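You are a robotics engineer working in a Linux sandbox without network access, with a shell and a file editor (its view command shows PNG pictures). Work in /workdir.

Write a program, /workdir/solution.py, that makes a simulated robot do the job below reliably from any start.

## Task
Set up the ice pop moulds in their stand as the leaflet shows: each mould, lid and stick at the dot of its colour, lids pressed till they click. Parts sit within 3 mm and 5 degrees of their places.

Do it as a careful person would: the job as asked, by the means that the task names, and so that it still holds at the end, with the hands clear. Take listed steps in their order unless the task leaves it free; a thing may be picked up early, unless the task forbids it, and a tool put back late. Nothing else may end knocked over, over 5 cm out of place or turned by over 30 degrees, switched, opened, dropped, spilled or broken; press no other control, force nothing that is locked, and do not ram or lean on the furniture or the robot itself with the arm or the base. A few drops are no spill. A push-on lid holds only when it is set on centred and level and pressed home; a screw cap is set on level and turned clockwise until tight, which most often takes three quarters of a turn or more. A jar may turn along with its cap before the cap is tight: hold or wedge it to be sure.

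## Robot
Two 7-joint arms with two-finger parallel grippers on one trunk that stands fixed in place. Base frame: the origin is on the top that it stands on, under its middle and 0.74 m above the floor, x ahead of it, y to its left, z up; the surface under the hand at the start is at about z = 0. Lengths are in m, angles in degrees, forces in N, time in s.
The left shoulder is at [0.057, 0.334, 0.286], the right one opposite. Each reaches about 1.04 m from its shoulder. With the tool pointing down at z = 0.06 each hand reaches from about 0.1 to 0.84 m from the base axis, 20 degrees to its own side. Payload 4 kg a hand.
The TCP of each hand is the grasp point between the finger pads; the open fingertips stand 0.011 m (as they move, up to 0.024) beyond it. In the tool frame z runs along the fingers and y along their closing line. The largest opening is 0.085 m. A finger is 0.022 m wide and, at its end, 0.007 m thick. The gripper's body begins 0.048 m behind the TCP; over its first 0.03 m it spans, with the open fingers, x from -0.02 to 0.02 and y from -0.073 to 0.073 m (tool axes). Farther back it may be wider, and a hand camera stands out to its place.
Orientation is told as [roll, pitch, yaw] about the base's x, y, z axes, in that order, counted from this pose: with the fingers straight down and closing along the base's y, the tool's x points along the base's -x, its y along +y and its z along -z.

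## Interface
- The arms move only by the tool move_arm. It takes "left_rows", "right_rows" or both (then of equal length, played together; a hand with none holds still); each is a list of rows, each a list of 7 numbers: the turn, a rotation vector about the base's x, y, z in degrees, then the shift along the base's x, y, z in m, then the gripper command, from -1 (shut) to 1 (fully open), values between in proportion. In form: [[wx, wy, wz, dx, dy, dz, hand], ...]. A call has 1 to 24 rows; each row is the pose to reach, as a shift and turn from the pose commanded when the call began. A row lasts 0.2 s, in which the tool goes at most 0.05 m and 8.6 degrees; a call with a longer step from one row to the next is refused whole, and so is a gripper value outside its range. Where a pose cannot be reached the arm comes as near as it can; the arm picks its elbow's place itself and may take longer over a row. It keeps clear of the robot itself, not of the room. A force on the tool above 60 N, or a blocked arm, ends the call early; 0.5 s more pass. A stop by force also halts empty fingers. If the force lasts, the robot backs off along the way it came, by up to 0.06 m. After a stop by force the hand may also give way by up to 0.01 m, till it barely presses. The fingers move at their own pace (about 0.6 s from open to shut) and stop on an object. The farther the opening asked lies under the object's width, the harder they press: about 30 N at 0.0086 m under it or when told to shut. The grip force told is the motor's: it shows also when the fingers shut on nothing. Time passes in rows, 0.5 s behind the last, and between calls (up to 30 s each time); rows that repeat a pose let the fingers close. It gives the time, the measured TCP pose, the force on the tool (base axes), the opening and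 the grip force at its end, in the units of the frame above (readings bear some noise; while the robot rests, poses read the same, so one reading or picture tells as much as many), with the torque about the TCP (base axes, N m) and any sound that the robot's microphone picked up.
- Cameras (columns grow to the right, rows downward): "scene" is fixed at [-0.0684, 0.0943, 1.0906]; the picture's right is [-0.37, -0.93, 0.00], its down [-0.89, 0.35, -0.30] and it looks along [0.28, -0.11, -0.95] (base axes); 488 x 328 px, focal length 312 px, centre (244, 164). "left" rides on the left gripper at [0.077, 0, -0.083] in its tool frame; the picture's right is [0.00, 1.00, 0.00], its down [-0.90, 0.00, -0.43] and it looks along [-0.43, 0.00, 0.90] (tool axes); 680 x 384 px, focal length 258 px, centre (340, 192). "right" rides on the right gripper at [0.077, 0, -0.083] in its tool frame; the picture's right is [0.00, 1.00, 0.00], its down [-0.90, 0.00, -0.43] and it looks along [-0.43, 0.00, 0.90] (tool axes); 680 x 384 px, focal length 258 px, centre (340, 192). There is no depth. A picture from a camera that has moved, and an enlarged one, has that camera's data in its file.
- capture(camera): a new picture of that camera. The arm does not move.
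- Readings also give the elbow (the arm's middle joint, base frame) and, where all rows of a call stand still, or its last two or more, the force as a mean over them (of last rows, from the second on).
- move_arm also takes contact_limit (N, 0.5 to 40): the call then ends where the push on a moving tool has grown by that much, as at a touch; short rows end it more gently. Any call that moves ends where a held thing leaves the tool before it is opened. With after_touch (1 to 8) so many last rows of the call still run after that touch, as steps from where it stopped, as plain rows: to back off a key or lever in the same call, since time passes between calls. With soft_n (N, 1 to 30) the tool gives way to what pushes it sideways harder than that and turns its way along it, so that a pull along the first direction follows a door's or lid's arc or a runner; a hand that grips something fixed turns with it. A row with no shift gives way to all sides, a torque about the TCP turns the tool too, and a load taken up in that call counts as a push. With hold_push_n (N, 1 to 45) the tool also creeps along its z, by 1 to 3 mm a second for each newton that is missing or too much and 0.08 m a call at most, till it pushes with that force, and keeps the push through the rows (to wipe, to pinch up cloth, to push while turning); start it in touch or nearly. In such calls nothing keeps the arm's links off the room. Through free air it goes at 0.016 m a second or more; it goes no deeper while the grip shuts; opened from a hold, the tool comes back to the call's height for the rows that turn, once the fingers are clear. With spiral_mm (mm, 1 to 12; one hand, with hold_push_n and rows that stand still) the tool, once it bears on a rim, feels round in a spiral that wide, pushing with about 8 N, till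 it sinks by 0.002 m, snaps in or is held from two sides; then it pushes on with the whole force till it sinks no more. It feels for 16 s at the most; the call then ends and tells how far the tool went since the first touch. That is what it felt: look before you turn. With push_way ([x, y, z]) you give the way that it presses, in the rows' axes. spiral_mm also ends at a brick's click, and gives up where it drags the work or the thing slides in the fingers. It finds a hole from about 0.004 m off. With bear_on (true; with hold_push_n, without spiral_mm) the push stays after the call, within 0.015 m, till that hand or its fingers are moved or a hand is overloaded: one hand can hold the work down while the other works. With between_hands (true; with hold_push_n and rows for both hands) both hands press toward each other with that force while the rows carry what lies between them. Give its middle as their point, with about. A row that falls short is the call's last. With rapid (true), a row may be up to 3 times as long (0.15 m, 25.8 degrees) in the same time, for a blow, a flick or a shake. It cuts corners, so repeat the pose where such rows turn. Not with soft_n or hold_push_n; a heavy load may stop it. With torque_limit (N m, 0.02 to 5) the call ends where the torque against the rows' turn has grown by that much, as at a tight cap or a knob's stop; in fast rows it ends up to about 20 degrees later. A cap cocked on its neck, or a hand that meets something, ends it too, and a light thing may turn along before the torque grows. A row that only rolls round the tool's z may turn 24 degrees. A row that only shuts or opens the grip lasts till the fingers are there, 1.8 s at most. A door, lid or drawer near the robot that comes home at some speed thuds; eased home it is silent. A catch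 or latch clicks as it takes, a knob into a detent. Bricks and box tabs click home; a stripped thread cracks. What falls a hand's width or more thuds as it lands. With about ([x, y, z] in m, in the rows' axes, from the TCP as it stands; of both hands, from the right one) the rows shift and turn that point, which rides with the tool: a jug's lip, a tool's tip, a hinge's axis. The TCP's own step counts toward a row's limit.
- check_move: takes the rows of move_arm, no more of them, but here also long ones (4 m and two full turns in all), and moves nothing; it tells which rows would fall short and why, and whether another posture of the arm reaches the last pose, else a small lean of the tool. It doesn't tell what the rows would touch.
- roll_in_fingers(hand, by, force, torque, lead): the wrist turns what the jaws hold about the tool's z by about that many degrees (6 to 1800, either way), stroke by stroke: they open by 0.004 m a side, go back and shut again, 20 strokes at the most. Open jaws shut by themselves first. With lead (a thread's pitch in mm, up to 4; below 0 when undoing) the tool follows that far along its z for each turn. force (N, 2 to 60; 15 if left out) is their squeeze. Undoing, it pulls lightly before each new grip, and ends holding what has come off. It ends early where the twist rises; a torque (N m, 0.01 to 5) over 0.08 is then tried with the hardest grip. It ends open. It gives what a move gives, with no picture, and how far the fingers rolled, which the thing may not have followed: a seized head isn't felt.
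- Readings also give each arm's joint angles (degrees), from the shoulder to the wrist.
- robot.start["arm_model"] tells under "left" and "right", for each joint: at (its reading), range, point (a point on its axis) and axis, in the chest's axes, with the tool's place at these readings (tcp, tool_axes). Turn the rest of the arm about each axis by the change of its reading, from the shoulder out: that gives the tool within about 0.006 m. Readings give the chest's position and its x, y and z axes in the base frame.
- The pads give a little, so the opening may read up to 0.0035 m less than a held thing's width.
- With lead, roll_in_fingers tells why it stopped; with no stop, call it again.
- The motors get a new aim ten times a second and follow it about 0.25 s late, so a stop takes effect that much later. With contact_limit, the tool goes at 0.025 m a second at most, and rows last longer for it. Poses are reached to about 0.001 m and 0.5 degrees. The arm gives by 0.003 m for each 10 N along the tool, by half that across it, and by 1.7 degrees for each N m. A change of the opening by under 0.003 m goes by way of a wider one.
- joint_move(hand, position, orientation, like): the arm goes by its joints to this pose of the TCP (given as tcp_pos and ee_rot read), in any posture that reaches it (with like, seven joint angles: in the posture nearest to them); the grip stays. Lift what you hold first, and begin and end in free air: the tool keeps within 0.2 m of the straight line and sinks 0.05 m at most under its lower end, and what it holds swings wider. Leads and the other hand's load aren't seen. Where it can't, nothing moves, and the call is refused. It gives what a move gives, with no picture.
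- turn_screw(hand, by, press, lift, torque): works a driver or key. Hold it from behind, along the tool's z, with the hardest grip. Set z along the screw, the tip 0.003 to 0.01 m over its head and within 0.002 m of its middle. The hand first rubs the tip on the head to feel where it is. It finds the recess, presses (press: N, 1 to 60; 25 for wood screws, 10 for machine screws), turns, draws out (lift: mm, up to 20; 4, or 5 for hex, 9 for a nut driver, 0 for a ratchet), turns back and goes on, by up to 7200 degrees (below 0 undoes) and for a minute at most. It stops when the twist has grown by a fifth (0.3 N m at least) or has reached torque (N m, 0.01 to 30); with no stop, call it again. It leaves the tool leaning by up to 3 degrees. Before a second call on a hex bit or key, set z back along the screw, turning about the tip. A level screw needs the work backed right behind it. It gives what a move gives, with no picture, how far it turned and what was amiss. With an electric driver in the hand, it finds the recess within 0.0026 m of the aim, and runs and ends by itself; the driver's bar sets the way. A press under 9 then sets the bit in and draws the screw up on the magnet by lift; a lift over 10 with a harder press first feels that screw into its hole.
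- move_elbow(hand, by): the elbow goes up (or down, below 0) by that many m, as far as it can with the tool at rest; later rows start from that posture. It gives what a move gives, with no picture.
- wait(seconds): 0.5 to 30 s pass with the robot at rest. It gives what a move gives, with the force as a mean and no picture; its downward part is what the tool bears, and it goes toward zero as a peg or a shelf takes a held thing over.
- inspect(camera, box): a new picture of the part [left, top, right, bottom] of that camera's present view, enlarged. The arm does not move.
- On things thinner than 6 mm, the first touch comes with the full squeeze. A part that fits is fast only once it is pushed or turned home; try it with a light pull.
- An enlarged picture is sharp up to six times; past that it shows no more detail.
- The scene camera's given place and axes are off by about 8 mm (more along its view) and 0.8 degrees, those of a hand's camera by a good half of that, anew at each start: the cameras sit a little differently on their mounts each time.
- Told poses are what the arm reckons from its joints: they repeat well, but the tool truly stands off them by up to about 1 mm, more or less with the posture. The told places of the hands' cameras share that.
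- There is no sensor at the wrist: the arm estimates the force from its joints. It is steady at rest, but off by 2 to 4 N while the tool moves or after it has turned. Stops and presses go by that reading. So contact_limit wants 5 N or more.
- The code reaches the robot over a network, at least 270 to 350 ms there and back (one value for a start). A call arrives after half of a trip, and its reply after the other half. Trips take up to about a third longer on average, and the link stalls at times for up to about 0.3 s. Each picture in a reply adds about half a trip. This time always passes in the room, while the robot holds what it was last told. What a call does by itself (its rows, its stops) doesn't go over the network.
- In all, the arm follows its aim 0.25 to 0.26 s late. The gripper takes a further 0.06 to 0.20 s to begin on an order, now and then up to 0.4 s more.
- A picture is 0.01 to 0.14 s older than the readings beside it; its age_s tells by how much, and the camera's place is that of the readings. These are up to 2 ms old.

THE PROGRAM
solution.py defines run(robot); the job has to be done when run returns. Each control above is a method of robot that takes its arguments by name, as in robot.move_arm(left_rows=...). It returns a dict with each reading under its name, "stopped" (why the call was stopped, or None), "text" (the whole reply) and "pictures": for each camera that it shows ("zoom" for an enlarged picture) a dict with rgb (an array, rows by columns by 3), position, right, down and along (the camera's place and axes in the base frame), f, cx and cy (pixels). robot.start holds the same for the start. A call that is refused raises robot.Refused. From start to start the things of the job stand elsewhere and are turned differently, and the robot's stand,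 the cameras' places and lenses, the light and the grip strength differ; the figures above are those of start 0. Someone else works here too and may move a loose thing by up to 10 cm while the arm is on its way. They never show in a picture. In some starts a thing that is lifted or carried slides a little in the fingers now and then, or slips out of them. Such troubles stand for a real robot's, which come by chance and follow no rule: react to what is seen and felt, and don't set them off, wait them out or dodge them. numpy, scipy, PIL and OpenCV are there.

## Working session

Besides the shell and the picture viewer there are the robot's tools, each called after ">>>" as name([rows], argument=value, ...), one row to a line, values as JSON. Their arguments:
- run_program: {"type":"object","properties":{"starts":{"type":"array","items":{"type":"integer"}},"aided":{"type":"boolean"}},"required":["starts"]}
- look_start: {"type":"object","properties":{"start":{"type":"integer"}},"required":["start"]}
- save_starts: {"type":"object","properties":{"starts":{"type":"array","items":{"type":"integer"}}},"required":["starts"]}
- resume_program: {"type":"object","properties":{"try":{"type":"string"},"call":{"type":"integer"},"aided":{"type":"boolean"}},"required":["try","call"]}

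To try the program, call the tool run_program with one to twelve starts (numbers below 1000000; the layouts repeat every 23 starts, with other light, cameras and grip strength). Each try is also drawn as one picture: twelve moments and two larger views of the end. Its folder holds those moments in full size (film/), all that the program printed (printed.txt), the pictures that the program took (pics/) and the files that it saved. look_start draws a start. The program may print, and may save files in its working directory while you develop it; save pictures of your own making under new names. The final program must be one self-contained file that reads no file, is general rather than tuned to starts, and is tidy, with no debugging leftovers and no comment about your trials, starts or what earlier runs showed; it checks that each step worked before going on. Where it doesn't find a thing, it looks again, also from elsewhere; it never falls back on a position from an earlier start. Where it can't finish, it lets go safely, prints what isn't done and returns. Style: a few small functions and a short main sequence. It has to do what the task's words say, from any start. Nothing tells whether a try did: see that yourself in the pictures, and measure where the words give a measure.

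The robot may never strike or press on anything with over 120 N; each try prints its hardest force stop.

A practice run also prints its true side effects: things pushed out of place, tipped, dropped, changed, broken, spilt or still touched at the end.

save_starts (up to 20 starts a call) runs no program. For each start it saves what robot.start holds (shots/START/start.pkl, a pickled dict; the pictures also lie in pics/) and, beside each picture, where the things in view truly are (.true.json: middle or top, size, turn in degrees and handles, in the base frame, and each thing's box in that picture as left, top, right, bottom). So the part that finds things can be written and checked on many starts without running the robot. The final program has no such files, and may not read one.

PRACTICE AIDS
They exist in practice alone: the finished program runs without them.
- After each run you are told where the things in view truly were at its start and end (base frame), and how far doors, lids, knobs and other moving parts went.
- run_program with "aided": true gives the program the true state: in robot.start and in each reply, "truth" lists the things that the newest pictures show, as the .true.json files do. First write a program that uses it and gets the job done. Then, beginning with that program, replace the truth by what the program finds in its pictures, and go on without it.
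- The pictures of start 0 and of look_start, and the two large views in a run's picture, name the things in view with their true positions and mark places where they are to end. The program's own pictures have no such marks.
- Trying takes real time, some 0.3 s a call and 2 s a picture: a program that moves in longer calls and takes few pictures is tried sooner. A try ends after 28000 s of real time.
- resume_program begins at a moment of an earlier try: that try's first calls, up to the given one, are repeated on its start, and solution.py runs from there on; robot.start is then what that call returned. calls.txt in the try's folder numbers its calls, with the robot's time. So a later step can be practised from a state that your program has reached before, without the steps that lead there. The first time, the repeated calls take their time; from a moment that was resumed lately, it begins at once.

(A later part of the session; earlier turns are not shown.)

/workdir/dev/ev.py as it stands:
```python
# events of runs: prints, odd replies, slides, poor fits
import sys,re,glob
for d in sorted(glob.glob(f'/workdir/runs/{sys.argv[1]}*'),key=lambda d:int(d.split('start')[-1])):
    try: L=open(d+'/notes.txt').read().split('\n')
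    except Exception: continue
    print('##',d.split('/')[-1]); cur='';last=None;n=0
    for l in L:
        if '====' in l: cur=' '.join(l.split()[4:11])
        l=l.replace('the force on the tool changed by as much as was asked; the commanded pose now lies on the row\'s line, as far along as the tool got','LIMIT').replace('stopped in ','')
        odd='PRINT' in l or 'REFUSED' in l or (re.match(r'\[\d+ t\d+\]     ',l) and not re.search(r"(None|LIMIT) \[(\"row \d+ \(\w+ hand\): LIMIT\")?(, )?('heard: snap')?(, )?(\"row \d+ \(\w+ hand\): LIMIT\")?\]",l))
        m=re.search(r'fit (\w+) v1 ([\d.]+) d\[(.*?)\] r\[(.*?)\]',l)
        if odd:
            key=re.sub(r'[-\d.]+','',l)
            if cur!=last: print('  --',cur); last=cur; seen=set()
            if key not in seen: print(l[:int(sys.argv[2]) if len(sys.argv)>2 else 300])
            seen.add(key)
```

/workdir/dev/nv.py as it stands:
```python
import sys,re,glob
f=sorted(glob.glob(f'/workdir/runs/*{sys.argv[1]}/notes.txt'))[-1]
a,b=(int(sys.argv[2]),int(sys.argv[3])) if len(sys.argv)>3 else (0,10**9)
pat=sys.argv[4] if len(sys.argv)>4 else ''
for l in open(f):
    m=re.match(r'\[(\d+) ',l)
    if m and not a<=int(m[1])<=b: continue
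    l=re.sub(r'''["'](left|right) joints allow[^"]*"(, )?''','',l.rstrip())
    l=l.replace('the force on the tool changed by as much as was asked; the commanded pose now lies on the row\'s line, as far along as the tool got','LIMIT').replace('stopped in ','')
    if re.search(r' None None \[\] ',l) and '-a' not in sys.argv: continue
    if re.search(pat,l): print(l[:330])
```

>>> run_program(starts=[200,201,202,203,204,205,206,207,208,209,210,211])

```text
start 200: the program ran to its end; ended at 1157 s after 618 calls; force stops 0; side effects: none; picture: runs/022_start200/film.png
truly, at the start (base frame, m): mould stand middle [0.263, -0.08, 0.043], turned 89.0 degrees; slotted plate middle [0.404, -0.104, 0.005], turned -88.0 degrees; red mould middle [0.417, 0.148, 0.042], turned 88.0 degrees; red stick middle [0.419, -0.482, 0.06], turned -97.0 degrees; orange mould middle [0.103, 0.169, 0.042], turned -68.0 degrees; orange stick middle [0.427, -0.408, 0.06], turned -97.0 degrees; yellow mould middle [0.242, 0.336, 0.042], turned 10.0 degrees; yellow stick middle [0.414, -0.516, 0.06], turned -97.0 degrees; green mould middle [0.197, 0.184, 0.042], turned -5.0 degrees; green stick middle [0.436, -0.335, 0.06], turned -97.0 degrees; blue mould middle [0.289, 0.157, 0.042], turned 177.0 degrees; blue stick middle [0.423, -0.445, 0.06], turned -97.0 degrees; purple mould middle [0.137, 0.251, 0.042], turned 61.0 degrees; purple stick middle [0.432, -0.371, 0.06], turned -97.0 degrees; red lid middle [0.038, -0.244, 0.011], turned -64.0 degrees; orange lid middle [0.349, -0.446, 0.011], turned 146.0 degrees
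truly, at the end (base frame, m): mould stand middle [0.263, -0.08, 0.043], turned 89.0 degrees; slotted plate middle [0.259, -0.08, 0.079], turned -91.0 degrees; red mould middle [0.258, -0.195, 0.053], turned 90.0 degrees; orange mould middle [0.258, -0.149, 0.053], turned 89.0 degrees; orange stick middle [0.259, -0.149, 0.092], turned -90.0 degrees; yellow mould middle [0.259, -0.102, 0.053], turned 89.0 degrees; yellow stick middle [0.258, -0.102, 0.092], turned -91.0 degrees; green mould middle [0.26, -0.057, 0.053], turned -91.0 degrees; green stick middle [0.26, -0.057, 0.092], turned -91.0 degrees; blue mould middle [0.259, -0.011, 0.053], turned 89.0 degrees; blue stick middle [0.259, -0.011, 0.092], turned -90.0 degrees; purple mould middle [0.261, 0.036, 0.053], turned 90.0 degrees; purple stick middle [0.261, 0.036, 0.092], turned -90.0 degrees; red lid middle [0.258, -0.195, 0.1], turned -90.0 degrees; orange lid middle [0.258, -0.149, 0.1], turned -91.0 degrees; yellow lid middle [0.259, -0.102, 0.1], turned -91.0 degrees
orange mould: it is not between the fingers
red lid: there is no clear way for the left hand
All parts are in place.
t 1157 real 1568 cpu 89 calls 618

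start 201: the program ran to its end; ended at 1303 s after 654 calls; force stops 0; side effects: none; picture: runs/022_start201/film.png
truly, at the start (base frame, m): mould stand middle [0.271, -0.135, 0.043], turned -89.0 degrees; slotted plate middle [0.435, -0.156, 0.005], turned -94.0 degrees; red mould middle [0.357, 0.137, 0.042], turned 162.0 degrees; red stick middle [0.454, -0.505, 0.06], turned -110.0 degrees; orange mould middle [0.138, -0.022, 0.042], turned 152.0 degrees; orange stick middle [0.479, -0.435, 0.06], turned -110.0 degrees; yellow mould middle [0.401, 0.217, 0.042], turned 147.0 degrees; yellow stick middle [0.442, -0.537, 0.06], turned -110.0 degrees; green mould middle [0.149, 0.099, 0.042], turned -157.0 degrees; green stick middle [0.504, -0.365, 0.06], turned -110.0 degrees; blue mould middle [0.281, 0.142, 0.042], turned 65.0 degrees; blue stick middle [0.467, -0.47, 0.06], turned -110.0 degrees; purple mould middle [0.203, 0.196, 0.042], turned -114.0 degrees; purple stick middle [0.492, -0.4, 0.06], turned -110.0 degrees; red lid middle [0.269, -0.411, 0.011], turned 34.0 degrees; orange lid middle [0.297, -0.502, 0.011], turned 121.0 degrees
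truly, at the end (base frame, m): mould stand middle [0.271, -0.135, 0.043], turned -89.0 degrees; slotted plate middle [0.274, -0.135, 0.079], turned -89.0 degrees; red mould middle [0.272, -0.02, 0.053], turned 91.0 degrees; red stick middle [0.272, -0.019, 0.092], turned -89.0 degrees; orange mould middle [0.273, -0.066, 0.053], turned 92.0 degrees; orange stick middle [0.272, -0.066, 0.092], turned -90.0 degrees; yellow mould middle [0.274, -0.111, 0.053], turned 91.0 degrees; yellow stick middle [0.274, -0.11, 0.092], turned -89.0 degrees; green mould middle [0.274, -0.158, 0.053], turned 91.0 degrees; green stick middle [0.274, -0.158, 0.092], turned -88.0 degrees; blue mould middle [0.275, -0.203, 0.053], turned 91.0 degrees; blue stick middle [0.276, -0.203, 0.092], turned -89.0 degrees; purple mould middle [0.276, -0.25, 0.053], turned -89.0 degrees; purple stick middle [0.276, -0.25, 0.092], turned -89.0 degrees; red lid middle [0.272, -0.02, 0.1], turned 91.0 degrees; orange lid middle [0.273, -0.066, 0.1], turned 92.0 degrees
green mould: it slipped out of the fingers
orange stick: it is not between the fingers
All parts are in place.
t 1303 real 1772 cpu 96 calls 654

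start 202: the program ran to its end; ended at 814 s after 458 calls; force stops 0; side effects: none; picture: runs/022_start202/film.png
truly, at the start (base frame, m): mould stand middle [0.269, -0.143, 0.043], turned -85.0 degrees; slotted plate middle [0.392, -0.123, 0.005], turned -89.0 degrees; red mould middle [0.246, 0.07, 0.042], turned -74.0 degrees; red stick middle [0.405, -0.51, 0.06], turned -98.0 degrees; orange mould middle [0.083, 0.046, 0.042], turned -154.0 degrees; orange stick middle [0.415, -0.437, 0.06], turned -98.0 degrees; yellow mould middle [0.462, 0.157, 0.042], turned 123.0 degrees; yellow stick middle [0.401, -0.544, 0.06], turned -98.0 degrees; green mould middle [0.218, 0.168, 0.042], turned -53.0 degrees; green stick middle [0.425, -0.364, 0.06], turned -98.0 degrees; blue mould middle [0.386, 0.193, 0.042], turned -71.0 degrees; blue stick middle [0.41, -0.474, 0.06], turned -98.0 degrees; purple mould middle [0.19, 0.239, 0.042], turned 6.0 degrees; purple stick middle [0.42, -0.4, 0.06], turned -98.0 degrees; red lid middle [0.218, -0.388, 0.011], turned -109.0 degrees; orange lid middle [0.268, -0.48, 0.011], turned 91.0 degrees
truly, at the end (base frame, m): mould stand middle [0.269, -0.143, 0.043], turned -85.0 degrees; slotted plate middle [0.273, -0.143, 0.079], turned -85.0 degrees; red mould middle [0.262, -0.03, 0.053], turned -85.0 degrees; orange stick middle [0.266, -0.075, 0.092], turned -85.0 degrees; yellow mould middle [0.27, -0.12, 0.053], turned 95.0 degrees; yellow stick middle [0.271, -0.12, 0.092], turned -85.0 degrees; green mould middle [0.275, -0.166, 0.053], turned -85.0 degrees; green stick middle [0.275, -0.167, 0.092], turned -84.0 degrees; blue mould middle [0.279, -0.213, 0.053], turned -85.0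 degrees; blue stick middle [0.279, -0.213, 0.092], turned -85.0 degrees; purple mould middle [0.284, -0.258, 0.053], turned 95.0 degrees; purple stick middle [0.284, -0.258, 0.092], turned -84.0 degrees; red lid middle [0.262, -0.03, 0.1], turned -84.0 degrees; orange lid middle [0.266, -0.075, 0.1], turned -84.0 degrees; yellow lid middle [0.27, -0.12, 0.1], turned -85.0 degrees; green lid middle [0.275, -0.166, 0.1], turned 95.0 degrees
All parts are in place.
t 814 real 1079 cpu 38 calls 458

start 203: the program ran to its end; ended at 989 s after 558 calls; force stops 0; side effects: none; picture: runs/022_start203/film.png
truly, at the start (base frame, m): mould stand middle [0.215, 0.172, 0.043], turned -82.0 degrees; slotted plate middle [0.361, 0.176, 0.005], turned -86.0 degrees; red mould middle [0.302, 0.403, 0.042], turned 156.0 degrees; red stick middle [0.435, -0.219, 0.06], turned -84.0 degrees; orange mould middle [0.228, 0.442, 0.042], turned 43.0 degrees; orange stick middle [0.427, -0.145, 0.06], turned -84.0 degrees; yellow mould middle [0.414, 0.557, 0.042], turned -168.0 degrees; yellow stick middle [0.439, -0.253, 0.06], turned -84.0 degrees; green mould middle [0.268, 0.551, 0.042], turned 120.0 degrees; green stick middle [0.418, -0.072, 0.06], turned -84.0 degrees; blue mould middle [0.332, 0.488, 0.042], turned 8.0 degrees; blue stick middle [0.431, -0.182, 0.06], turned -84.0 degrees; purple mould middle [0.169, 0.627, 0.042], turned 97.0 degrees; purple stick middle [0.422, -0.108, 0.06], turned -84.0 degrees; red lid middle [0.109, -0.086, 0.011], turned -6.0 degrees; orange lid middle [0.309, -0.242, 0.011], turned -137.0 degrees
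truly, at the end (base frame, m): mould stand middle [0.215, 0.172, 0.043], turned -82.0 degrees; slotted plate middle [0.218, 0.172, 0.079], turned -82.0 degrees; red mould middle [0.203, 0.286, 0.053], turned 98.0 degrees; red stick middle [0.204, 0.286, 0.092], turned -82.0 degrees; orange mould middle [0.21, 0.24, 0.053], turned -82.0 degrees; orange stick middle [0.21, 0.24, 0.092], turned -83.0 degrees; yellow mould middle [0.216, 0.194, 0.053], turned 98.0 degrees; yellow stick middle [0.215, 0.194, 0.092], turned 97.0 degrees; green mould middle [0.221, 0.149, 0.053], turned -83.0 degrees; green stick middle [0.221, 0.149, 0.092], turned -83.0 degrees; blue mould middle [0.228, 0.104, 0.053], turned -82.0 degrees; blue stick middle [0.228, 0.104, 0.092], turned -83.0 degrees; purple mould middle [0.233, 0.057, 0.053], turned -82.0 degrees; purple stick middle [0.234, 0.057, 0.092], turned -82.0 degrees; red lid middle [0.203, 0.286, 0.1], turned -82.0 degrees; orange lid middle [0.21, 0.24, 0.1], turned -82.0 degrees
plate: it doesn't show clearly in the fingers
purple lid: it is not where it was
All parts are in place.
t 989 real 1323 cpu 67 calls 558

start 204: the program ran to its end; ended at 910 s after 512 calls; force stops 0; side effects: none; picture: runs/022_start204/film.png
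truly, at the start (base frame, m): mould stand middle [0.25, -0.032, 0.043], turned -89.0 degrees; slotted plate middle [0.429, -0.006, 0.005], turned -86.0 degrees; red mould middle [0.4, 0.248, 0.042], turned 175.0 degrees; red stick middle [0.445, -0.427, 0.06], turned -81.0 degrees; orange mould middle [0.121, 0.066, 0.042], turned 92.0 degrees; orange stick middle [0.433, -0.354, 0.06], turned -81.0 degrees; yellow mould middle [0.488, 0.251, 0.042], turned -91.0 degrees; yellow stick middle [0.451, -0.461, 0.06], turned -81.0 degrees; green mould middle [0.099, 0.187, 0.042], turned -155.0 degrees; green stick middle [0.421, -0.281, 0.06], turned -81.0 degrees; blue mould middle [0.321, 0.228, 0.042], turned 96.0 degrees; blue stick middle [0.439, -0.391, 0.06], turned -81.0 degrees; purple mould middle [0.257, 0.32, 0.042], turned -120.0 degrees; purple stick middle [0.427, -0.318, 0.06], turned -81.0 degrees; red lid middle [0.229, -0.281, 0.011], turned 87.0 degrees; orange lid middle [0.288, -0.398, 0.011], turned -55.0 degrees
truly, at the end (base frame, m): mould stand middle [0.25, -0.032, 0.043], turned -89.0 degrees; slotted plate middle [0.254, -0.031, 0.079], turned -89.0 degrees; red stick middle [0.252, 0.083, 0.092], turned -90.0 degrees; orange stick middle [0.253, 0.037, 0.092], turned -89.0 degrees; yellow stick middle [0.253, -0.008, 0.092], turned -89.0 degrees; green mould middle [0.254, -0.055, 0.053], turned 91.0 degrees; green stick middle [0.254, -0.055, 0.092], turned -90.0 degrees; blue mould middle [0.254, -0.1, 0.053], turned 91.0 degrees; blue stick middle [0.253, -0.101, 0.092], turned -89.0 degrees; purple mould middle [0.255, -0.147, 0.053], turned -89.0 degrees; purple stick middle [0.255, -0.147, 0.092], turned -89.0 degrees;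 green lid middle [0.254, -0.055, 0.1], turned -90.0 degrees; blue lid middle [0.254, -0.1, 0.1], turned -89.0 degrees; purple lid middle [0.255, -0.147, 0.1], turned -89.0 degrees
orange lid: it is not where it was
All parts are in place.
t 910 real 1177 cpu 50 calls 512

start 205: the program ran to its end; ended at 967 s after 530 calls; force stops 0; side effects: none; picture: runs/022_start205/film.png
truly, at the start (base frame, m): mould stand middle [0.28, -0.142, 0.043], turned -84.0 degrees; slotted plate middle [0.39, -0.13, 0.005], turned -90.0 degrees; red mould middle [0.307, 0.091, 0.042], turned 27.0 degrees; red stick middle [0.45, -0.516, 0.06], turned -80.0 degrees; orange mould middle [0.142, 0.024, 0.042], turned -61.0 degrees; orange stick middle [0.438, -0.443, 0.06], turned -80.0 degrees; yellow mould middle [0.367, 0.263, 0.042], turned 25.0 degrees; yellow stick middle [0.456, -0.55, 0.06], turned -80.0 degrees; green mould middle [0.144, 0.126, 0.042], turned -166.0 degrees; green stick middle [0.425, -0.37, 0.06], turned -80.0 degrees; blue mould middle [0.228, 0.125, 0.042], turned 136.0 degrees; blue stick middle [0.444, -0.479, 0.06], turned -80.0 degrees; purple mould middle [0.075, 0.209, 0.042], turned -111.0 degrees; purple stick middle [0.431, -0.406, 0.06], turned -80.0 degrees; red lid middle [0.276, -0.495, 0.011], turned -153.0 degrees; orange lid middle [0.355, -0.54, 0.011], turned -65.0 degrees
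truly, at the end (base frame, m): mould stand middle [0.28, -0.142, 0.043], turned -84.0 degrees; slotted plate middle [0.284, -0.142, 0.079], turned -84.0 degrees; red mould middle [0.273, -0.028, 0.053], turned 95.0 degrees; red stick middle [0.273, -0.028, 0.092], turned -87.0 degrees; orange mould middle [0.277, -0.074, 0.053], turned -85.0 degrees; orange stick middle [0.277, -0.073, 0.092], turned -85.0 degrees; yellow mould middle [0.281, -0.118, 0.053], turned 95.0 degrees; yellow stick middle [0.281, -0.118, 0.092], turned -85.0 degrees; green mould middle [0.286, -0.164, 0.053], turned -85.0 degrees; green stick middle [0.286, -0.164, 0.092], turned -85.0 degrees; blue mould middle [0.29, -0.211, 0.053], turned -84.0 degrees; blue stick middle [0.29, -0.211, 0.092], turned -85.0 degrees; purple mould middle [0.295, -0.257, 0.053], turned 95.0 degrees; purple stick middle [0.296, -0.256, 0.092], turned -85.0 degrees; red lid middle [0.273, -0.028, 0.1], turned -85.0 degrees; orange lid middle [0.277, -0.074, 0.1], turned 95.0 degrees
red stick: it is not between the fingers
All parts are in place.
t 967 real 1275 cpu 59 calls 530

start 206: the program ran to its end; ended at 811 s after 450 calls; force stops 0; side effects: none; picture: runs/022_start206/film.png
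truly, at the start (base frame, m): mould stand middle [0.22, 0.083, 0.043], turned -95.0 degrees; slotted plate middle [0.392, 0.034, 0.005], turned -90.0 degrees; red mould middle [0.3, 0.307, 0.042], turned 129.0 degrees; red stick middle [0.409, -0.32, 0.06], turned -90.0 degrees; orange mould middle [0.114, 0.232, 0.042], turned -172.0 degrees; orange stick middle [0.409, -0.246, 0.06], turned -90.0 degrees; yellow mould middle [0.378, 0.449, 0.042], turned 140.0 degrees; yellow stick middle [0.409, -0.354, 0.06], turned -90.0 degrees; green stick middle [0.41, -0.172, 0.06], turned -90.0 degrees; blue mould middle [0.398, 0.292, 0.042], turned 20.0 degrees; blue stick middle [0.409, -0.283, 0.06], turned -90.0 degrees; purple mould middle [0.281, 0.465, 0.042], turned 176.0 degrees; purple stick middle [0.41, -0.209, 0.06], turned -90.0 degrees; red lid middle [0.096, -0.16, 0.011], turned 107.0 degrees; orange lid middle [0.319, -0.308, 0.011], turned 38.0 degrees; yellow lid middle [0.203, -0.136, 0.011], turned 59.0 degrees
truly, at the end (base frame, m): mould stand middle [0.22, 0.083, 0.043], turned -95.0 degrees; slotted plate middle [0.224, 0.083, 0.079], turned -95.0 degrees; red mould middle [0.234, 0.198, 0.053], turned 85.0 degrees; red stick middle [0.234, 0.198, 0.092], turned -96.0 degrees; orange mould middle [0.23, 0.152, 0.053], turned -95.0 degrees; orange stick middle [0.231, 0.152, 0.092], turned -95.0 degrees; yellow mould middle [0.227, 0.106, 0.053], turned 85.0 degrees; yellow stick middle [0.227, 0.106, 0.092], turned -95.0 degrees; green mould middle [0.222, 0.06, 0.053], turned 85.0 degrees; green stick middle [0.222, 0.061, 0.092], turned -95.0 degrees; blue mould middle [0.218, 0.015, 0.053], turned -95.0 degrees; blue stick middle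 [0.218, 0.015, 0.092], turned -95.0 degrees; purple mould middle [0.215, -0.032, 0.053], turned 85.0 degrees; purple stick middle [0.215, -0.031, 0.092], turned -95.0 degrees; red lid middle [0.234, 0.198, 0.1], turned 85.0 degrees; orange lid middle [0.23, 0.152, 0.1], turned 85.0 degrees
All parts are in place.
t 811 real 1056 cpu 42 calls 450

start 207: the program ran to its end; ended at 851 s after 471 calls; force stops 0; side effects: none; picture: runs/022_start207/film.png
truly, at the start (base frame, m): mould stand middle [0.278, -0.103, 0.043], turned -93.0 degrees; slotted plate middle [0.396, -0.109, 0.005], turned -86.0 degrees; red mould middle [0.348, 0.111, 0.042], turned -174.0 degrees; red stick middle [0.463, -0.512, 0.06], turned -86.0 degrees; orange mould middle [0.267, 0.164, 0.042], turned 15.0 degrees; orange stick middle [0.458, -0.438, 0.06], turned -86.0 degrees; yellow mould middle [0.348, 0.281, 0.042], turned -107.0 degrees; yellow stick middle [0.466, -0.546, 0.06], turned -86.0 degrees; green mould middle [0.101, 0.127, 0.042], turned 60.0 degrees; green stick middle [0.452, -0.365, 0.06], turned -86.0 degrees; blue mould middle [0.433, 0.174, 0.042], turned -145.0 degrees; blue stick middle [0.46, -0.475, 0.06], turned -86.0 degrees; purple mould middle [0.195, 0.234, 0.042], turned 128.0 degrees; purple stick middle [0.455, -0.402, 0.06], turned -86.0 degrees; red lid middle [0.235, -0.488, 0.011], turned 80.0 degrees; orange lid middle [0.378, -0.505, 0.011], turned -59.0 degrees
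truly, at the end (base frame, m): mould stand middle [0.278, -0.103, 0.043], turned -93.0 degrees; slotted plate middle [0.282, -0.103, 0.079], turned -93.0 degrees; red mould middle [0.287, 0.011, 0.053], turned 88.0 degrees; red stick middle [0.287, 0.012, 0.092], turned -92.0 degrees; orange mould middle [0.286, -0.034, 0.053], turned -92.0 degrees; orange stick middle [0.286, -0.034, 0.092], turned -92.0 degrees; yellow mould middle [0.283, -0.08, 0.053], turned 87.0 degrees; yellow stick middle [0.283, -0.08, 0.092], turned -93.0 degrees; green mould middle [0.282, -0.127, 0.053], turned 87.0 degrees; green stick middle [0.282, -0.126, 0.092], turned -93.0 degrees; blue mould middle [0.279, -0.172, 0.053], turned -92.0 degrees; blue stick middle [0.279, -0.172, 0.092], turned -92.0 degrees; purple mould middle [0.277, -0.218, 0.053], turned -92.0 degrees; purple stick middle [0.277, -0.218, 0.092], turned -93.0 degrees; red lid middle [0.287, 0.011, 0.1], turned 88.0 degrees; orange lid middle [0.286, -0.034, 0.1], turned 88.0 degrees
All parts are in place.
t 851 real 1102 cpu 46 calls 471

start 208: the program ran to its end; ended at 919 s after 502 calls; force stops 0; side effects: none; picture: runs/022_start208/film.png
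truly, at the start (base frame, m): mould stand middle [0.275, -0.011, 0.043], turned -93.0 degrees; slotted plate middle [0.396, -0.028, 0.005], turned -96.0 degrees; red mould middle [0.407, 0.213, 0.042], turned -129.0 degrees; red stick middle [0.429, -0.383, 0.06], turned -104.0 degrees; orange mould middle [0.096, 0.131, 0.042], turned 31.0 degrees; orange stick middle [0.447, -0.312, 0.06], turned -104.0 degrees; yellow mould middle [0.276, 0.413, 0.042], turned 79.0 degrees; yellow stick middle [0.42, -0.416, 0.06], turned -104.0 degrees; green mould middle [0.147, 0.198, 0.042], turned 94.0 degrees; green stick middle [0.465, -0.24, 0.06], turned -104.0 degrees; blue mould middle [0.284, 0.291, 0.042], turned -124.0 degrees; blue stick middle [0.438, -0.347, 0.06], turned -104.0 degrees; purple mould middle [0.166, 0.342, 0.042], turned 72.0 degrees; purple stick middle [0.456, -0.276, 0.06], turned -104.0 degrees; red lid middle [0.153, -0.284, 0.011], turned -113.0 degrees; orange lid middle [0.286, -0.42, 0.011], turned 143.0 degrees
truly, at the end (base frame, m): mould stand middle [0.275, -0.011, 0.043], turned -93.0 degrees; slotted plate middle [0.278, -0.011, 0.079], turned -93.0 degrees; red mould middle [0.284, 0.104, 0.053], turned 87.0 degrees; orange mould middle [0.282, 0.058, 0.053], turned 87.0 degrees; yellow mould middle [0.28, 0.012, 0.053], turned -93.0 degrees; yellow stick middle [0.281, 0.012, 0.092], turned -93.0 degrees; green mould middle [0.277, -0.035, 0.053], turned -93.0 degrees; green stick middle [0.277, -0.035, 0.092], turned -93.0 degrees; blue mould middle [0.275, -0.08, 0.053], turned -94.0 degrees; blue stick middle [0.275, -0.08, 0.092], turned -93.0 degrees; purple mould middle [0.271, -0.126, 0.053], turned 87.0 degrees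; purple stick middle [0.271, -0.126, 0.092], turned -94.0 degrees; red lid middle [0.284, 0.104, 0.1], turned -93.0 degrees; orange lid middle [0.282, 0.058, 0.1], turned -93.0 degrees; yellow lid middle [0.28, 0.012, 0.1], turned -93.0 degrees; green lid middle [0.277, -0.035, 0.1], turned -93.0 degrees
purple lid: it is not where it was
All parts are in place.
t 919 real 1181 cpu 58 calls 502

start 209: the program ran to its end; ended at 1025 s after 559 calls; force stops 0; side effects: none; picture: runs/022_start209/film.png
truly, at the start (base frame, m): mould stand middle [0.264, -0.037, 0.043], turned -85.0 degrees; slotted plate middle [0.39, -0.03, 0.005], turned -90.0 degrees; red mould middle [0.257, 0.175, 0.042], turned -100.0 degrees; red stick middle [0.478, -0.325, 0.06], turned -106.0 degrees; orange mould middle [0.136, 0.147, 0.042], turned -2.0 degrees; orange stick middle [0.499, -0.254, 0.06], turned -106.0 degrees; yellow mould middle [0.338, 0.394, 0.042], turned -90.0 degrees; yellow stick middle [0.469, -0.358, 0.06], turned -106.0 degrees; green stick middle [0.519, -0.183, 0.06], turned -106.0 degrees; blue mould middle [0.344, 0.195, 0.042], turned 10.0 degrees; blue stick middle [0.489, -0.289, 0.06], turned -106.0 degrees; purple stick middle [0.509, -0.218, 0.06], turned -106.0 degrees; red lid middle [0.082, -0.221, 0.011], turned -115.0 degrees; orange lid middle [0.206, -0.51, 0.011], turned -102.0 degrees; yellow lid middle [0.248, -0.267, 0.011], turned 166.0 degrees; green lid middle [0.35, -0.37, 0.011], turned 62.0 degrees
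truly, at the end (base frame, m): mould stand middle [0.264, -0.037, 0.043], turned -85.0 degrees; slotted plate middle [0.267, -0.037, 0.079], turned -85.0 degrees; red mould middle [0.257, 0.077, 0.053], turned -85.0 degrees; red stick middle [0.256, 0.078, 0.092], turned -85.0 degrees; orange mould middle [0.261, 0.032, 0.053], turned -85.0 degrees; orange stick middle [0.26, 0.032, 0.092], turned -85.0 degrees; yellow mould middle [0.265, -0.013, 0.053], turned 95.0 degrees; yellow stick middle [0.265, -0.013, 0.092], turned -86.0 degrees; green mould middle [0.269, -0.059, 0.053], turned 95.0 degrees; green stick middle [0.268, -0.059, 0.092], turned -85.0 degrees; blue mould middle [0.273, -0.106, 0.053], turned -86.0 degrees; blue stick middle [0.273, -0.105, 0.092], turned -86.0 degrees; purple mould middle [0.277, -0.151, 0.053], turned 95.0 degrees; purple stick middle [0.277, -0.151, 0.092], turned -85.0 degrees; red lid middle [0.257, 0.077, 0.1], turned 95.0 degrees; orange lid middle [0.261, 0.032, 0.1], turned -85.0 degrees
plate: it is not between the fingers
All parts are in place.
t 1025 real 1360 cpu 61 calls 559

start 210: the program ran to its end; ended at 830 s after 453 calls; force stops 0; side effects: none; picture: runs/022_start210/film.png
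truly, at the start (base frame, m): mould stand middle [0.158, -0.022, 0.043], turned -95.0 degrees; slotted plate middle [0.341, -0.023, 0.005], turned -83.0 degrees; red mould middle [0.355, 0.199, 0.042], turned -9.0 degrees; red stick middle [0.427, -0.4, 0.06], turned -86.0 degrees; orange mould middle [0.266, 0.192, 0.042], turned -167.0 degrees; orange stick middle [0.421, -0.326, 0.06], turned -86.0 degrees; yellow mould middle [0.335, 0.331, 0.042], turned -90.0 degrees; green mould middle [0.198, 0.215, 0.042], turned 85.0 degrees; green stick middle [0.415, -0.252, 0.06], turned -86.0 degrees; blue mould middle [0.496, 0.2, 0.042], turned 44.0 degrees; blue stick middle [0.424, -0.363, 0.06], turned -86.0 degrees; purple mould middle [0.236, 0.276, 0.042], turned -93.0 degrees; purple stick middle [0.418, -0.289, 0.06], turned -86.0 degrees; red lid middle [0.22, -0.299, 0.011], turned -138.0 degrees; orange lid middle [0.253, -0.373, 0.011], turned 7.0 degrees; yellow lid middle [0.032, -0.151, 0.011], turned -51.0 degrees
truly, at the end (base frame, m): mould stand middle [0.158, -0.022, 0.043], turned -95.0 degrees; slotted plate middle [0.162, -0.022, 0.079], turned -95.0 degrees; red mould middle [0.172, 0.092, 0.053], turned -95.0 degrees; red stick middle [0.172, 0.091, 0.092], turned -96.0 degrees; orange mould middle [0.168, 0.046, 0.053], turned 84.0 degrees; orange stick middle [0.169, 0.046, 0.092], turned -96.0 degrees; yellow stick middle [0.163, 0.001, 0.092], turned -96.0 degrees; green mould middle [0.159, -0.045, 0.053], turned 85.0 degrees; blue mould middle [0.155, -0.09, 0.053], turned 84.0 degrees; blue stick middle [0.156, -0.09, 0.092], turned -96.0 degrees; purple mould middle [0.15, -0.137, 0.053], turned -95.0 degrees; purple stick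 middle [0.15, -0.137, 0.092], turned -95.0 degrees; red lid middle [0.172, 0.092, 0.1], turned -96.0 degrees; orange lid middle [0.168, 0.046, 0.1], turned 84.0 degrees; yellow lid middle [0.163, 0.001, 0.1], turned 84.0 degrees; green lid middle [0.159, -0.045, 0.1], turned -95.0 degrees
All parts are in place.
t 829 real 1103 cpu 47 calls 453

start 211: the program ran to its end; ended at 1480 s after 767 calls; force stops 0; side effects: none; picture: runs/022_start211/film.png
truly, at the start (base frame, m): mould stand middle [0.228, -0.066, 0.043], turned -92.0 degrees; slotted plate middle [0.39, -0.08, 0.005], turned -90.0 degrees; red mould middle [0.383, 0.119, 0.042], turned 61.0 degrees; red stick middle [0.455, -0.462, 0.06], turned -99.0 degrees; orange mould middle [0.111, 0.056, 0.042], turned 160.0 degrees; orange stick middle [0.466, -0.389, 0.06], turned -99.0 degrees; yellow mould middle [0.361, 0.271, 0.042], turned -41.0 degrees; yellow stick middle [0.45, -0.496, 0.06], turned -99.0 degrees; green mould middle [0.08, 0.199, 0.042], turned -132.0 degrees; green stick middle [0.478, -0.315, 0.06], turned -99.0 degrees; blue mould middle [0.26, 0.156, 0.042], turned -45.0 degrees; blue stick middle [0.461, -0.425, 0.06], turned -99.0 degrees; purple mould middle [0.243, 0.319, 0.042], turned -60.0 degrees; purple stick middle [0.472, -0.352, 0.06], turned -99.0 degrees; red lid middle [0.28, -0.302, 0.011], turned -27.0 degrees; orange lid middle [0.384, -0.521, 0.011], turned 4.0 degrees
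truly, at the end (base frame, m): mould stand middle [0.228, -0.066, 0.043], turned -92.0 degrees; slotted plate middle [0.232, -0.066, 0.079], turned -92.0 degrees; red mould middle [0.237, 0.048, 0.053], turned 88.0 degrees; red stick middle [0.237, 0.048, 0.092], turned -92.0 degrees; orange mould middle [0.234, 0.003, 0.053], turned 87.0 degrees; orange stick middle [0.234, 0.003, 0.092], turned -93.0 degrees; yellow mould middle [0.233, -0.044, 0.053], turned -93.0 degrees; yellow stick middle [0.233, -0.044, 0.092], turned -93.0 degrees; green mould middle [0.23, -0.088, 0.053], turned -92.0 degrees; green stick middle [0.231, -0.088, 0.092], turned -92.0 degrees; blue mould middle [0.229, -0.136, 0.053], turned -92.0 degrees; blue stick middle [0.229, -0.135, 0.092], turned -92.0 degrees; purple mould middle [0.227, -0.181, 0.053], turned -92.0 degrees; purple stick middle [0.227, -0.182, 0.092], turned -93.0 degrees; red lid middle [0.237, 0.048, 0.1], turned 88.0 degrees; orange lid middle [0.234, 0.003, 0.1], turned 87.0 degrees
plate: it is not between the fingers
plate: it is not between the fingers
yellow mould: it is not between the fingers
green mould: it is not between the fingers
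green lid: it is not where it was
All parts are in place.
t 1480 real 1920 cpu 123 calls 767
```

```bash
cd /workdir/dev; python3 ev.py 022 230
```

```text
## 022_start200
  -- orange mould right w50 o64 lean24 cost3.2
[99 t213]     right None stopped (right hand): the held thing left the tool; the commanded pose is now the measured one ['heard: thud'] [0.1745, 0.0316, 0.1983] F [0.1, -0.6, -0.2] w 0.0
[99 t213] PRINT orange mould: it is not between the fingers
  -- red lid left w24 o38 lean24 cost6.2
[326 t643] PRINT red lid: there is no clear way for the left hand
  -- purple stick right w6 o20 lean0 cost0.2
[618 t1157] PRINT All parts are in place.
## 022_start201
  -- green mould right w50 o64 lean0 cost2.1
[135 t288]     right None row 4 (right hand): the held thing left the tool; the commanded pose is now the measured one [] [0.1492, 0.0995, 0.1414] F [0.0, 0.3, -1.3] w 0.0
[135 t288] PRINT green mould: it slipped out of the fingers
  -- orange stick right w6 o20 lean0 cost0.1
[490 t968]     right None stopped (right hand): the held thing left the tool; the commanded pose is now the measured one ['heard: thud'] [0.2921, -0.0755, 0.2835] F [0.5, 0.0, -1.5] w 0.0
[490 t968] PRINT orange stick: it is not between the fingers
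  -- purple stick right w6 o20 lean0 cost0.2
[654 t1303] PRINT All parts are in place.
## 022_start202
  -- purple stick right w6 o20 lean0 cost0.1
[458 t814] PRINT All parts are in place.
## 022_start203
  -- plate left w58 o72 lean12 cost1.4 at
[72 t163] PRINT plate: it doesn't show clearly in the fingers
  -- purple lid left w24 o38 lean0 cost1.1
[380 t658] PRINT purple lid: it is not where it was
  -- purple stick right w6 o20 lean0 cost0.8
[558 t989] PRINT All parts are in place.
## 022_start204
  -- orange lid right w14 o28 lean12 cost1.6
[242 t436] PRINT orange lid: it is not where it was
  -- purple stick right w6 o20 lean0 cost0.1
[512 t910] PRINT All parts are in place.
## 022_start205
  -- red stick right w6 o20 lean0 cost0.3
[344 t610]     right None stopped (right hand): the held thing left the tool; the commanded pose is now the measured one ['heard: thud'] [0.3534, -0.0872, 0.2557] F [-0.4, -2.1, 0.8] w 0.0
[344 t610] PRINT red stick: it is not between the fingers
  -- purple stick right w6 o20 lean0 cost0.1
[530 t967] PRINT All parts are in place.
## 022_start206
  -- purple stick right w6 o20 lean0 cost0.3
[450 t811] PRINT All parts are in place.
## 022_start207
  -- purple stick right w6 o20 lean0 cost0.1
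[471 t851] PRINT All parts are in place.
## 022_start208
  -- purple lid right w14 o28 lean0 cost1.5
[330 t611] PRINT purple lid: it is not where it was
  -- purple stick right w6 o20 lean0 cost0.1
[502 t919] PRINT All parts are in place.
## 022_start209
  -- plate right w58 o72 lean0 cost0.9 at
[47 t136]     right None row 1 (right hand): the held thing left the tool; the commanded pose is now the measured one [] [0.192, -0.0419, 0.1468] F [-0.6, -0.9, -0.1] w 0.0
[47 t136] PRINT plate: it is not between the fingers
  -- purple stick right w6 o20 lean0 cost0.2
[559 t1025] PRINT All parts are in place.
## 022_start210
  -- purple stick right w6 o20 lean12 cost0.8
[453 t829] PRINT All parts are in place.
## 022_start211
  -- plate right w58 o72 lean0 cost0.7 at
[50 t135]     right None None ['heard: thud'] [0.3083, -0.0676, 0.1464] F [-2.9, -0.3, -0.9] w 0.0475
[51 t136]     right None row 1 (right hand): the held thing left the tool; the commanded pose is now the measured one [] [0.308, -0.0676, 0.1463] F [-2.8, -0.3, -0.6] w 0.0
[51 t136] PRINT plate: it is not between the fingers
  -- plate left w58 o72 lean24 cost4.1 at
[90 t220] PRINT plate: it is not between the fingers
  -- yellow mould left w50 o64 lean0 cost0.9
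[249 t519]     left None stopped (left hand): the held thing left the tool; the commanded pose is now the measured one ['heard: thud'] [0.2325, -0.0441, 0.2204] F [-1.5, 1.4, 2.1] w 0.0
[249 t519] PRINT yellow mould: it is not between the fingers
  -- green mould right w50 o64 lean12 cost3.8
[374 t781]     right None stopped (right hand): the held thing left the tool; the commanded pose is now the measured one ['heard: thud'] [0.1941, 0.0656, 0.2102] F [0.0, -2.3, 0.9] w 0.0
[374 t781] PRINT green mould: it is not between the fingers
  -- green lid right w14 o28 lean24 cost2.2
[547 t1098] PRINT green lid: it is not where it was
  -- purple stick right w6 o20 lean0 cost0.4
[767 t1480] PRINT All parts are in place.
```

View /workdir/runs/022_start211/film.png

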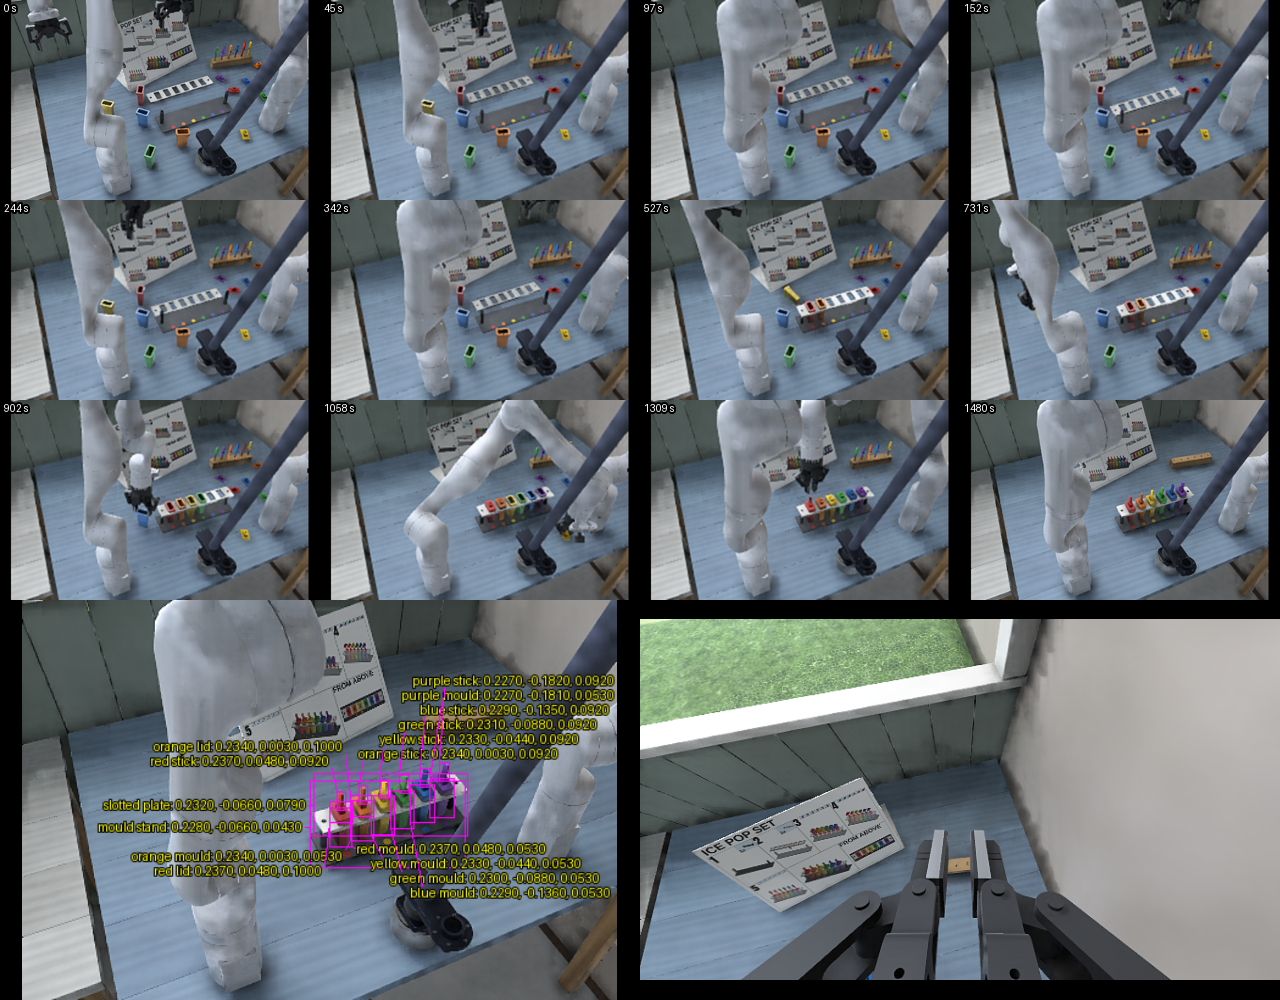

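```bash
cd /workdir/dev; python3 nv.py 022_start200 300 345 | cut -c1-250 | grep -v "fit LID" ; echo; python3 nv.py 022_start203 36 110 | cut -c1-200; echo; python3 nv.py 022_start211 51 130 | cut -c1-200
```

```text
[303 t598] fit other v1 0.90 d[-0.3, 0.7, 1.4] r[0.2, -0.3, -0.1]
[304 t598] fit MOULD v1 0.87 d[-0.4, -2.1, -0.5] r[-0.6, 0.3, -0.2]
[304 t598] fit MOULD v1 0.87 d[-0.4, -2.1, -0.5] r[-0.6, 0.3, -0.2]
[304 t598] fit MOULD v1 0.65 d[-0.3, -13.3, 0.2] r[-6.0, 0.2, -0.1]
[304 t598] fit MOULD v1 0.88 d[-0.4, 10.0, 1.0] r[7.1, 0.3, 0.0]
[304 t598] fit MOULD v1 0.51 d[0.1, -10.3, 5.7] r[-0.7, -0.2, 0.2]
[304 t598] fit MOULD v1 0.40 d[-0.4, 15.3, 1.4] r[4.4, 0.1, 0.0]
[304 t598] fit MOULD v1 0.36 d[0.6, -14.6, 4.7] r[-4.7, -0.4, 0.1]
[304 t598] fit MOULD v1 0.30 d[-0.3, 1.8, -6.7] r[2.3, 0.2, 0.1]
[304 t598] fit MOULD v1 0.18 d[0.5, -4.3, -2.4] r[1.4, 0.1, 0.0]
[304 t598] fit MOULD v1 0.28 d[-0.4, 13.5, -6.4] r[7.0, 0.4, -0.0]
[304 t598] measure_load [50.6, -0.4, 87.5] r[-145.6, -0.3, 90.0] q[38.0, 32.0, 0.0, 92.0, -20.0, 86.0, -30.0]
[304 t598] fit PLATE v1 0.80 d[0.3, 0.5, -0.6] r[0.0, 0.0, -0.1]
[304 t598] fit PLATE v1 0.80 d[0.3, -0.3, -0.2] r[0.2, 0.2, 0.2]
[304 t598] fit PLATE v1 0.80 d[0.3, -0.4, -0.1] r[0.2, 0.2, 0.3]
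[305 t602]     left 8.0 None [] [0.2674, 0.035, 0.1886] F [0.5, 0.5, 0.1] w 0.0289
[306 t602] fit MOULD v1 0.95 d[-0.5, -0.1, -0.1] r[0.0, 0.4, -0.2]
[306 t602] measure_load [50.5, -0.5, 87.6] r[-145.6, -0.4, 90.0] q[38.0, 34.0, 0.0, 94.0, -20.0, 81.0, -28.0]
[306 t602] fit PLATE v2 0.92 d[0.2, -0.5, -0.1] r[0.5, 0.2, 0.4]
[307 t603]     left 8.0 None [] [0.2673, 0.0351, 0.1886] F [0.0, 0.1, -0.4] w 0.0289
[308 t603] fit MOULD v1 0.95 d[-0.5, -0.0, -0.0] r[-0.0, 0.4, -0.2]
[308 t603] measure_load [50.5, -0.5, 87.6] r[-145.6, -0.5, 90.0] q[38.0, 34.0, 0.0, 94.0, -20.0, 81.0, -28.0]
[308 t603] fit PLATE v3 0.93 d[0.1, 0.2, -0.2] r[0.3, 0.0, 0.0]
[309 t605]     left 8.0 None [] [0.2668, 0.036, 0.1884] F [0.7, -0.6, -1.3] w 0.0289
[310 t605] fit MOULD v1 0.92 d[-0.5, -0.1, -0.0] r[-0.0, 0.3, -0.2]
[310 t605] measure_load [50.5, -0.5, 87.7] r[-145.6, -0.4, 90.0] q[37.0, 34.0, 0.0, 94.0, -21.0, 82.0, -28.0]
[311 t610]     left 8.0 row 4 (left hand): LIMIT [] [0.2669, 0.0355, 0.1115] F [-2.6, 2.8, 1.5] w 0.0289
[314 t613] fit MOULD v1 0.91 d[0.2, 0.6, 1.2] r[0.2, 0.0, -0.1]
[314 t613] choose ==== red lid left w24 o38 lean24 cost6.2 at [37.3, -244.4, 0.0] r[0.0, 0.0, 116.1]
[321 t635]     left 8.0 None [] [0.0351, -0.2382, 0.0379] F [1.5, 1.7, 0.8] w 0.0377
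[326 t643] PRINT red lid: there is no clear way for the left hand
[330 t652] measure_load [10.0, 0.1, 37.5] r[179.7, 24.0, 0.1] q[65.0, 56.0, -61.0, 100.0, 84.0, 60.0, 83.0]
[331 t656]     left 8.0 None [] [0.035, -0.2385, 0.0385] F [0.4, 1.0, 3.9] w 0.0241

[41 t122] fit PLATE v1 0.96 d[0.4, 0.3, -0.3] r[-0.0, 0.1, -0.2]
[42 t125]     left 8.0 None [] [0.3605, 0.1741, 0.023] F [0.1, -0.9, 0.7] w 0.0723
[43 t125] fit PLATE v1 0.98 d[-0.2, 0.1, -0.1] r[-0.0, 0.0, -0.0]
[55 t143] fit other v2 0.83 d[-0.5, -0.2, 0.4] r[-0.3, -0.1, -0.1]
[59 t147] fit PLATE v1 0.37 d[0.4, 0.3, -1.0] r[-0.0, 0.7, -0.9]
[59 t147] fit PLATE v1 0.47 d[-1.0, 0.4, -1.0] r[0.0, 3.3, -0.1]
[59 t147] fit PLATE v1 0.46 d[2.0, -0.5, -1.9] r[-0.0, 2.5, -0.3]
[59 t147] fit PLATE v1 0.46 d[0.6, 0.4, -0.9] r[0.0, -4.7, -0.1]
[59 t147] fit PLATE v1 0.31 d[3.3, 0.5, -8.0] r[-0.1, 1.6, -0.5]
[59 t147] fit PLATE v1 0.28 d[0.1, -0.2, 6.6] r[0.1, -4.3, -0.0]
[59 t147] fit PLATE v1 0.21 d[6.2, -0.2, 6.2] r[-0.0, -3.9, 0.1]
[59 t147] fit PLATE v1 0.28 d[0.7, -0.0, 7.6] r[0.0, 4.1, -0.3]
[59 t147] fit PLATE v1 0.49 d[-5.2, -0.1, 4.2] r[-0.5, -4.5, 0.1]
[59 t147] fit PLATE v1 0.23 d[-1.0, 0.2, 1.8] r[0.1, -0.0, -0.3]
[68 t159] fit other v2 0.84 d[0.2, 0.1, -0.4] r[-0.1, 0.2, -0.1]
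[72 t163] fit PLATE v1 0.30 d[0.1, 0.3, -1.7] r[0.1, 0.2, -0.8]
[72 t163] fit PLATE v1 0.49 d[-0.3, 0.2, -0.3] r[-0.1, 4.7, -0.2]
[72 t163] fit PLATE v1 0.47 d[2.2, -0.5, -1.9] r[-0.1, 3.8, -0.3]
[72 t163] fit PLATE v1 0.50 d[0.8, 0.4, -0.7] r[-0.1, -3.1, -0.1]
[72 t163] fit PLATE v1 0.34 d[2.1, 0.6, -9.1] r[0.0, 2.8, -0.4]
[72 t163] fit PLATE v1 0.30 d[0.7, -0.0, 8.7] r[-0.0, -3.3, 0.2]
[72 t163] fit PLATE v1 0.23 d[6.0, 0.4, 4.6] r[-0.2, -3.0, -0.1]
[72 t163] fit PLATE v1 0.29 d[-5.2, -0.2, -12.3] r[0.0, 2.2, -0.2]
[72 t163] fit PLATE v1 0.00 d[-5.7, 0.0, 4.4] r[0.0, -4.5, 0.0]
[72 t163] fit PLATE v1 0.24 d[-0.4, -0.0, 4.8] r[0.0, 1.5, -0.3]
[72 t163] PRINT plate: it doesn't show clearly in the fingers
[77 t169] fit PLATE v1 0.66 d[0.3, 0.7, -1.5] r[0.4, 0.2, -1.3]
[77 t169] fit PLATE v1 0.40 d[2.7, -0.2, -3.1] r[-0.2, -3.7, 0.2]
[77 t169] fit PLATE v1 0.46 d[2.3, -0.6, -1.8] r[-0.3, 3.7, -0.2]
[77 t169] fit PLATE v1 0.53 d[0.6, 0.4, -0.9] r[-0.2, -3.0, -0.0]
[77 t169] fit PLATE v1 0.24 d[2.5, 0.6, -8.0] r[0.2, 1.8, -0.3]
[77 t169] fit PLATE v1 0.29 d[1.9, -0.2, 10.2] r[-0.1, -3.7, -0.0]
[77 t169] fit PLATE v1 0.26 d[5.9, 0.3, 4.6] r[-0.1, -2.9, 0.0]
[77 t169] fit PLATE v1 0.21 d[6.8, -0.1, 4.7] r[0.1, -1.5, -0.2]
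[77 t169] fit PLATE v1 0.00 d[-5.7, 0.0, 4.4] r[-0.0, -4.5, 0.0]
[77 t169] fit PLATE v1 0.21 d[1.2, -0.2, 11.3] r[0.0, -3.6, -0.0]
[77 t169] measure_load [4.0, -0.7, 24.9] r[-179.3, 11.9, 1.3] q[38.0, 31.0, 2.0, 119.0, 13.0, 39.0, 41.0]
[78 t173]     left 8.0 None [] [0.3596, 0.1744, 0.0233] F [1.3, 0.5, 1.2] w 0.0584
[93 t209] locate stand [212.9, 170.9, 0.0] r[0.0, 0.0, -82.1]
[93 t209] review v4 missing []
[93 t209] choose ==== plate right w58 o72 lean0 cost2.4 at [358.9, 175.0, -0.4] r[-0.1, 0.1, -86.1]
[101 t228] fit PLATE v1 0.96 d[1.3, -1.0, -0.9] r[-0.0, -0.1, 0.1]
[102 t231]     right 8.0 None [] [0.3588, 0.1732, 0.0208] F [3.1, -1.2, 0.0] w 0.072
[103 t231] fit PLATE v1 0.89 d[-0.2, 0.1, 0.2] r[-0.0, 0.0, -0.0]
[103 t231] fit PLATE v1 0.89 d[-0.2, 0.1, 0.2] r[-0.1, 0.0, -0.0]
[103 t231] fit PLATE v1 0.88 d[-0.2, 0.1, -1.8] r[-0.1, 0.0, -0.0]
[103 t231] fit PLATE v1 0.88 d[-0.1, 0.1, 2.2] r[-0.1, 0.0, -0.0]

[51 t136]     right None row 1 (right hand): the held thing left the tool; the commanded pose is now the measured one [] [0.308, -0.0676, 0.1463] F [-2.8, -0.3, -0.6] w 0.0
[51 t136] PRINT plate: it is not between the fingers
[65 t171] locate stand [227.8, -65.3, 0.0] r[0.0, 0.0, -92.0]
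[65 t171] review v4 missing ['plate']
[65 t171] locate plate [309.6, -69.1, 0.0] r[0.0, 0.0, -90.7]
[65 t171] stray_paint plate [[0.285, -0.695, 0.088], [0.315, -0.155, 0.039], [0.31, 0.53, 0.067]]
[78 t194] any_pose 4 0.96 paint 0.47 tilt 0 low -1.3
[78 t194] examine plate guess [309.6, -69.1, 0.0] r[0.0, 0.0, -90.7] -> [309.0, -69.4, -0.7] r[0.5, -0.1, 89.3]
[78 t194] examine    TRUE None got [309.0, -69.0, 4.0]
[78 t194] choose ==== plate left w58 o72 lean24 cost4.1 at [309.0, -69.4, -0.7] r[0.5, -0.1, 89.3]
[86 t213] fit PLATE v1 0.98 d[-1.8, -0.4, 0.3] r[-0.2, 0.1, 0.0]
[87 t216]     left 8.0 None [] [0.3099, -0.0731, 0.0256] F [0.4, -1.4, 4.6] w 0.0724
[88 t216] fit PLATE v1 0.96 d[0.3, 0.3, -0.2] r[-0.1, -0.1, 0.0]
[89 t218]     left 8.0 None [] [0.3101, -0.0733, 0.0255] F [-1.4, -0.4, 5.6] w 0.0728
[90 t220] PRINT plate: it is not between the fingers
[91 t221]     left 8.0 None [] [0.3111, -0.0776, 0.0345] F [-1.2, -1.6, 20.7] w 0.0
[106 t259] locate stand [226.9, -67.0, 0.0] r[0.0, 0.0, -92.0]
[106 t259] review v4 missing ['plate']
[106 t259] locate plate [302.8, -70.4, 0.0] r[0.0, 0.0, -92.0]
[106 t259] stray_paint plate [[0.31, 0.55, 0.074], [0.06, 0.545, 0.074], [0.555, 0.55, 0.039]]
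[119 t281] any_pose 4 0.99 paint 0.49 tilt 0 low -0.6
[119 t281] examine plate guess [302.8, -70.4, 0.0] r[0.0, 0.0, -92.0] -> [302.5, -70.7, -0.3] r[0.1, 0.1, -92.0]
[119 t281] examine    TRUE None got [303.0, -71.0, 4.0]
[119 t281] choose ==== plate right w0 o0 lean0 cost7.7 at [302.5, -70.7, -0.3] r[0.1, 0.1, -92.0] RELAY [337.2, -90.7, -0.3] r[0.1, 0.1, -92.0]
[126 t299] fit PLATE v1 0.80 d[-1.1, -0.7, -0.5] r[0.1, 0.0, -0.1]
[126 t299] fit PLATE v1 0.79 d[-1.1, -0.6, -0.5] r[0.1, 0.0, -0.1]
[126 t299] fit PLATE v1 0.69 d[-1.4, -0.2, -1.6] r[0.8, 0.4, -0.2]
[126 t299] fit PLATE v1 0.80 d[-1.1, -0.6, 1.5] r[0.1, 0.0, -0.1]
[127 t303]     right 8.0 row 3 (right hand): LIMIT [] [0.3033, -0.0698, 0.0329] F [-0.5, 0.5, 1.1] w 0.0
```

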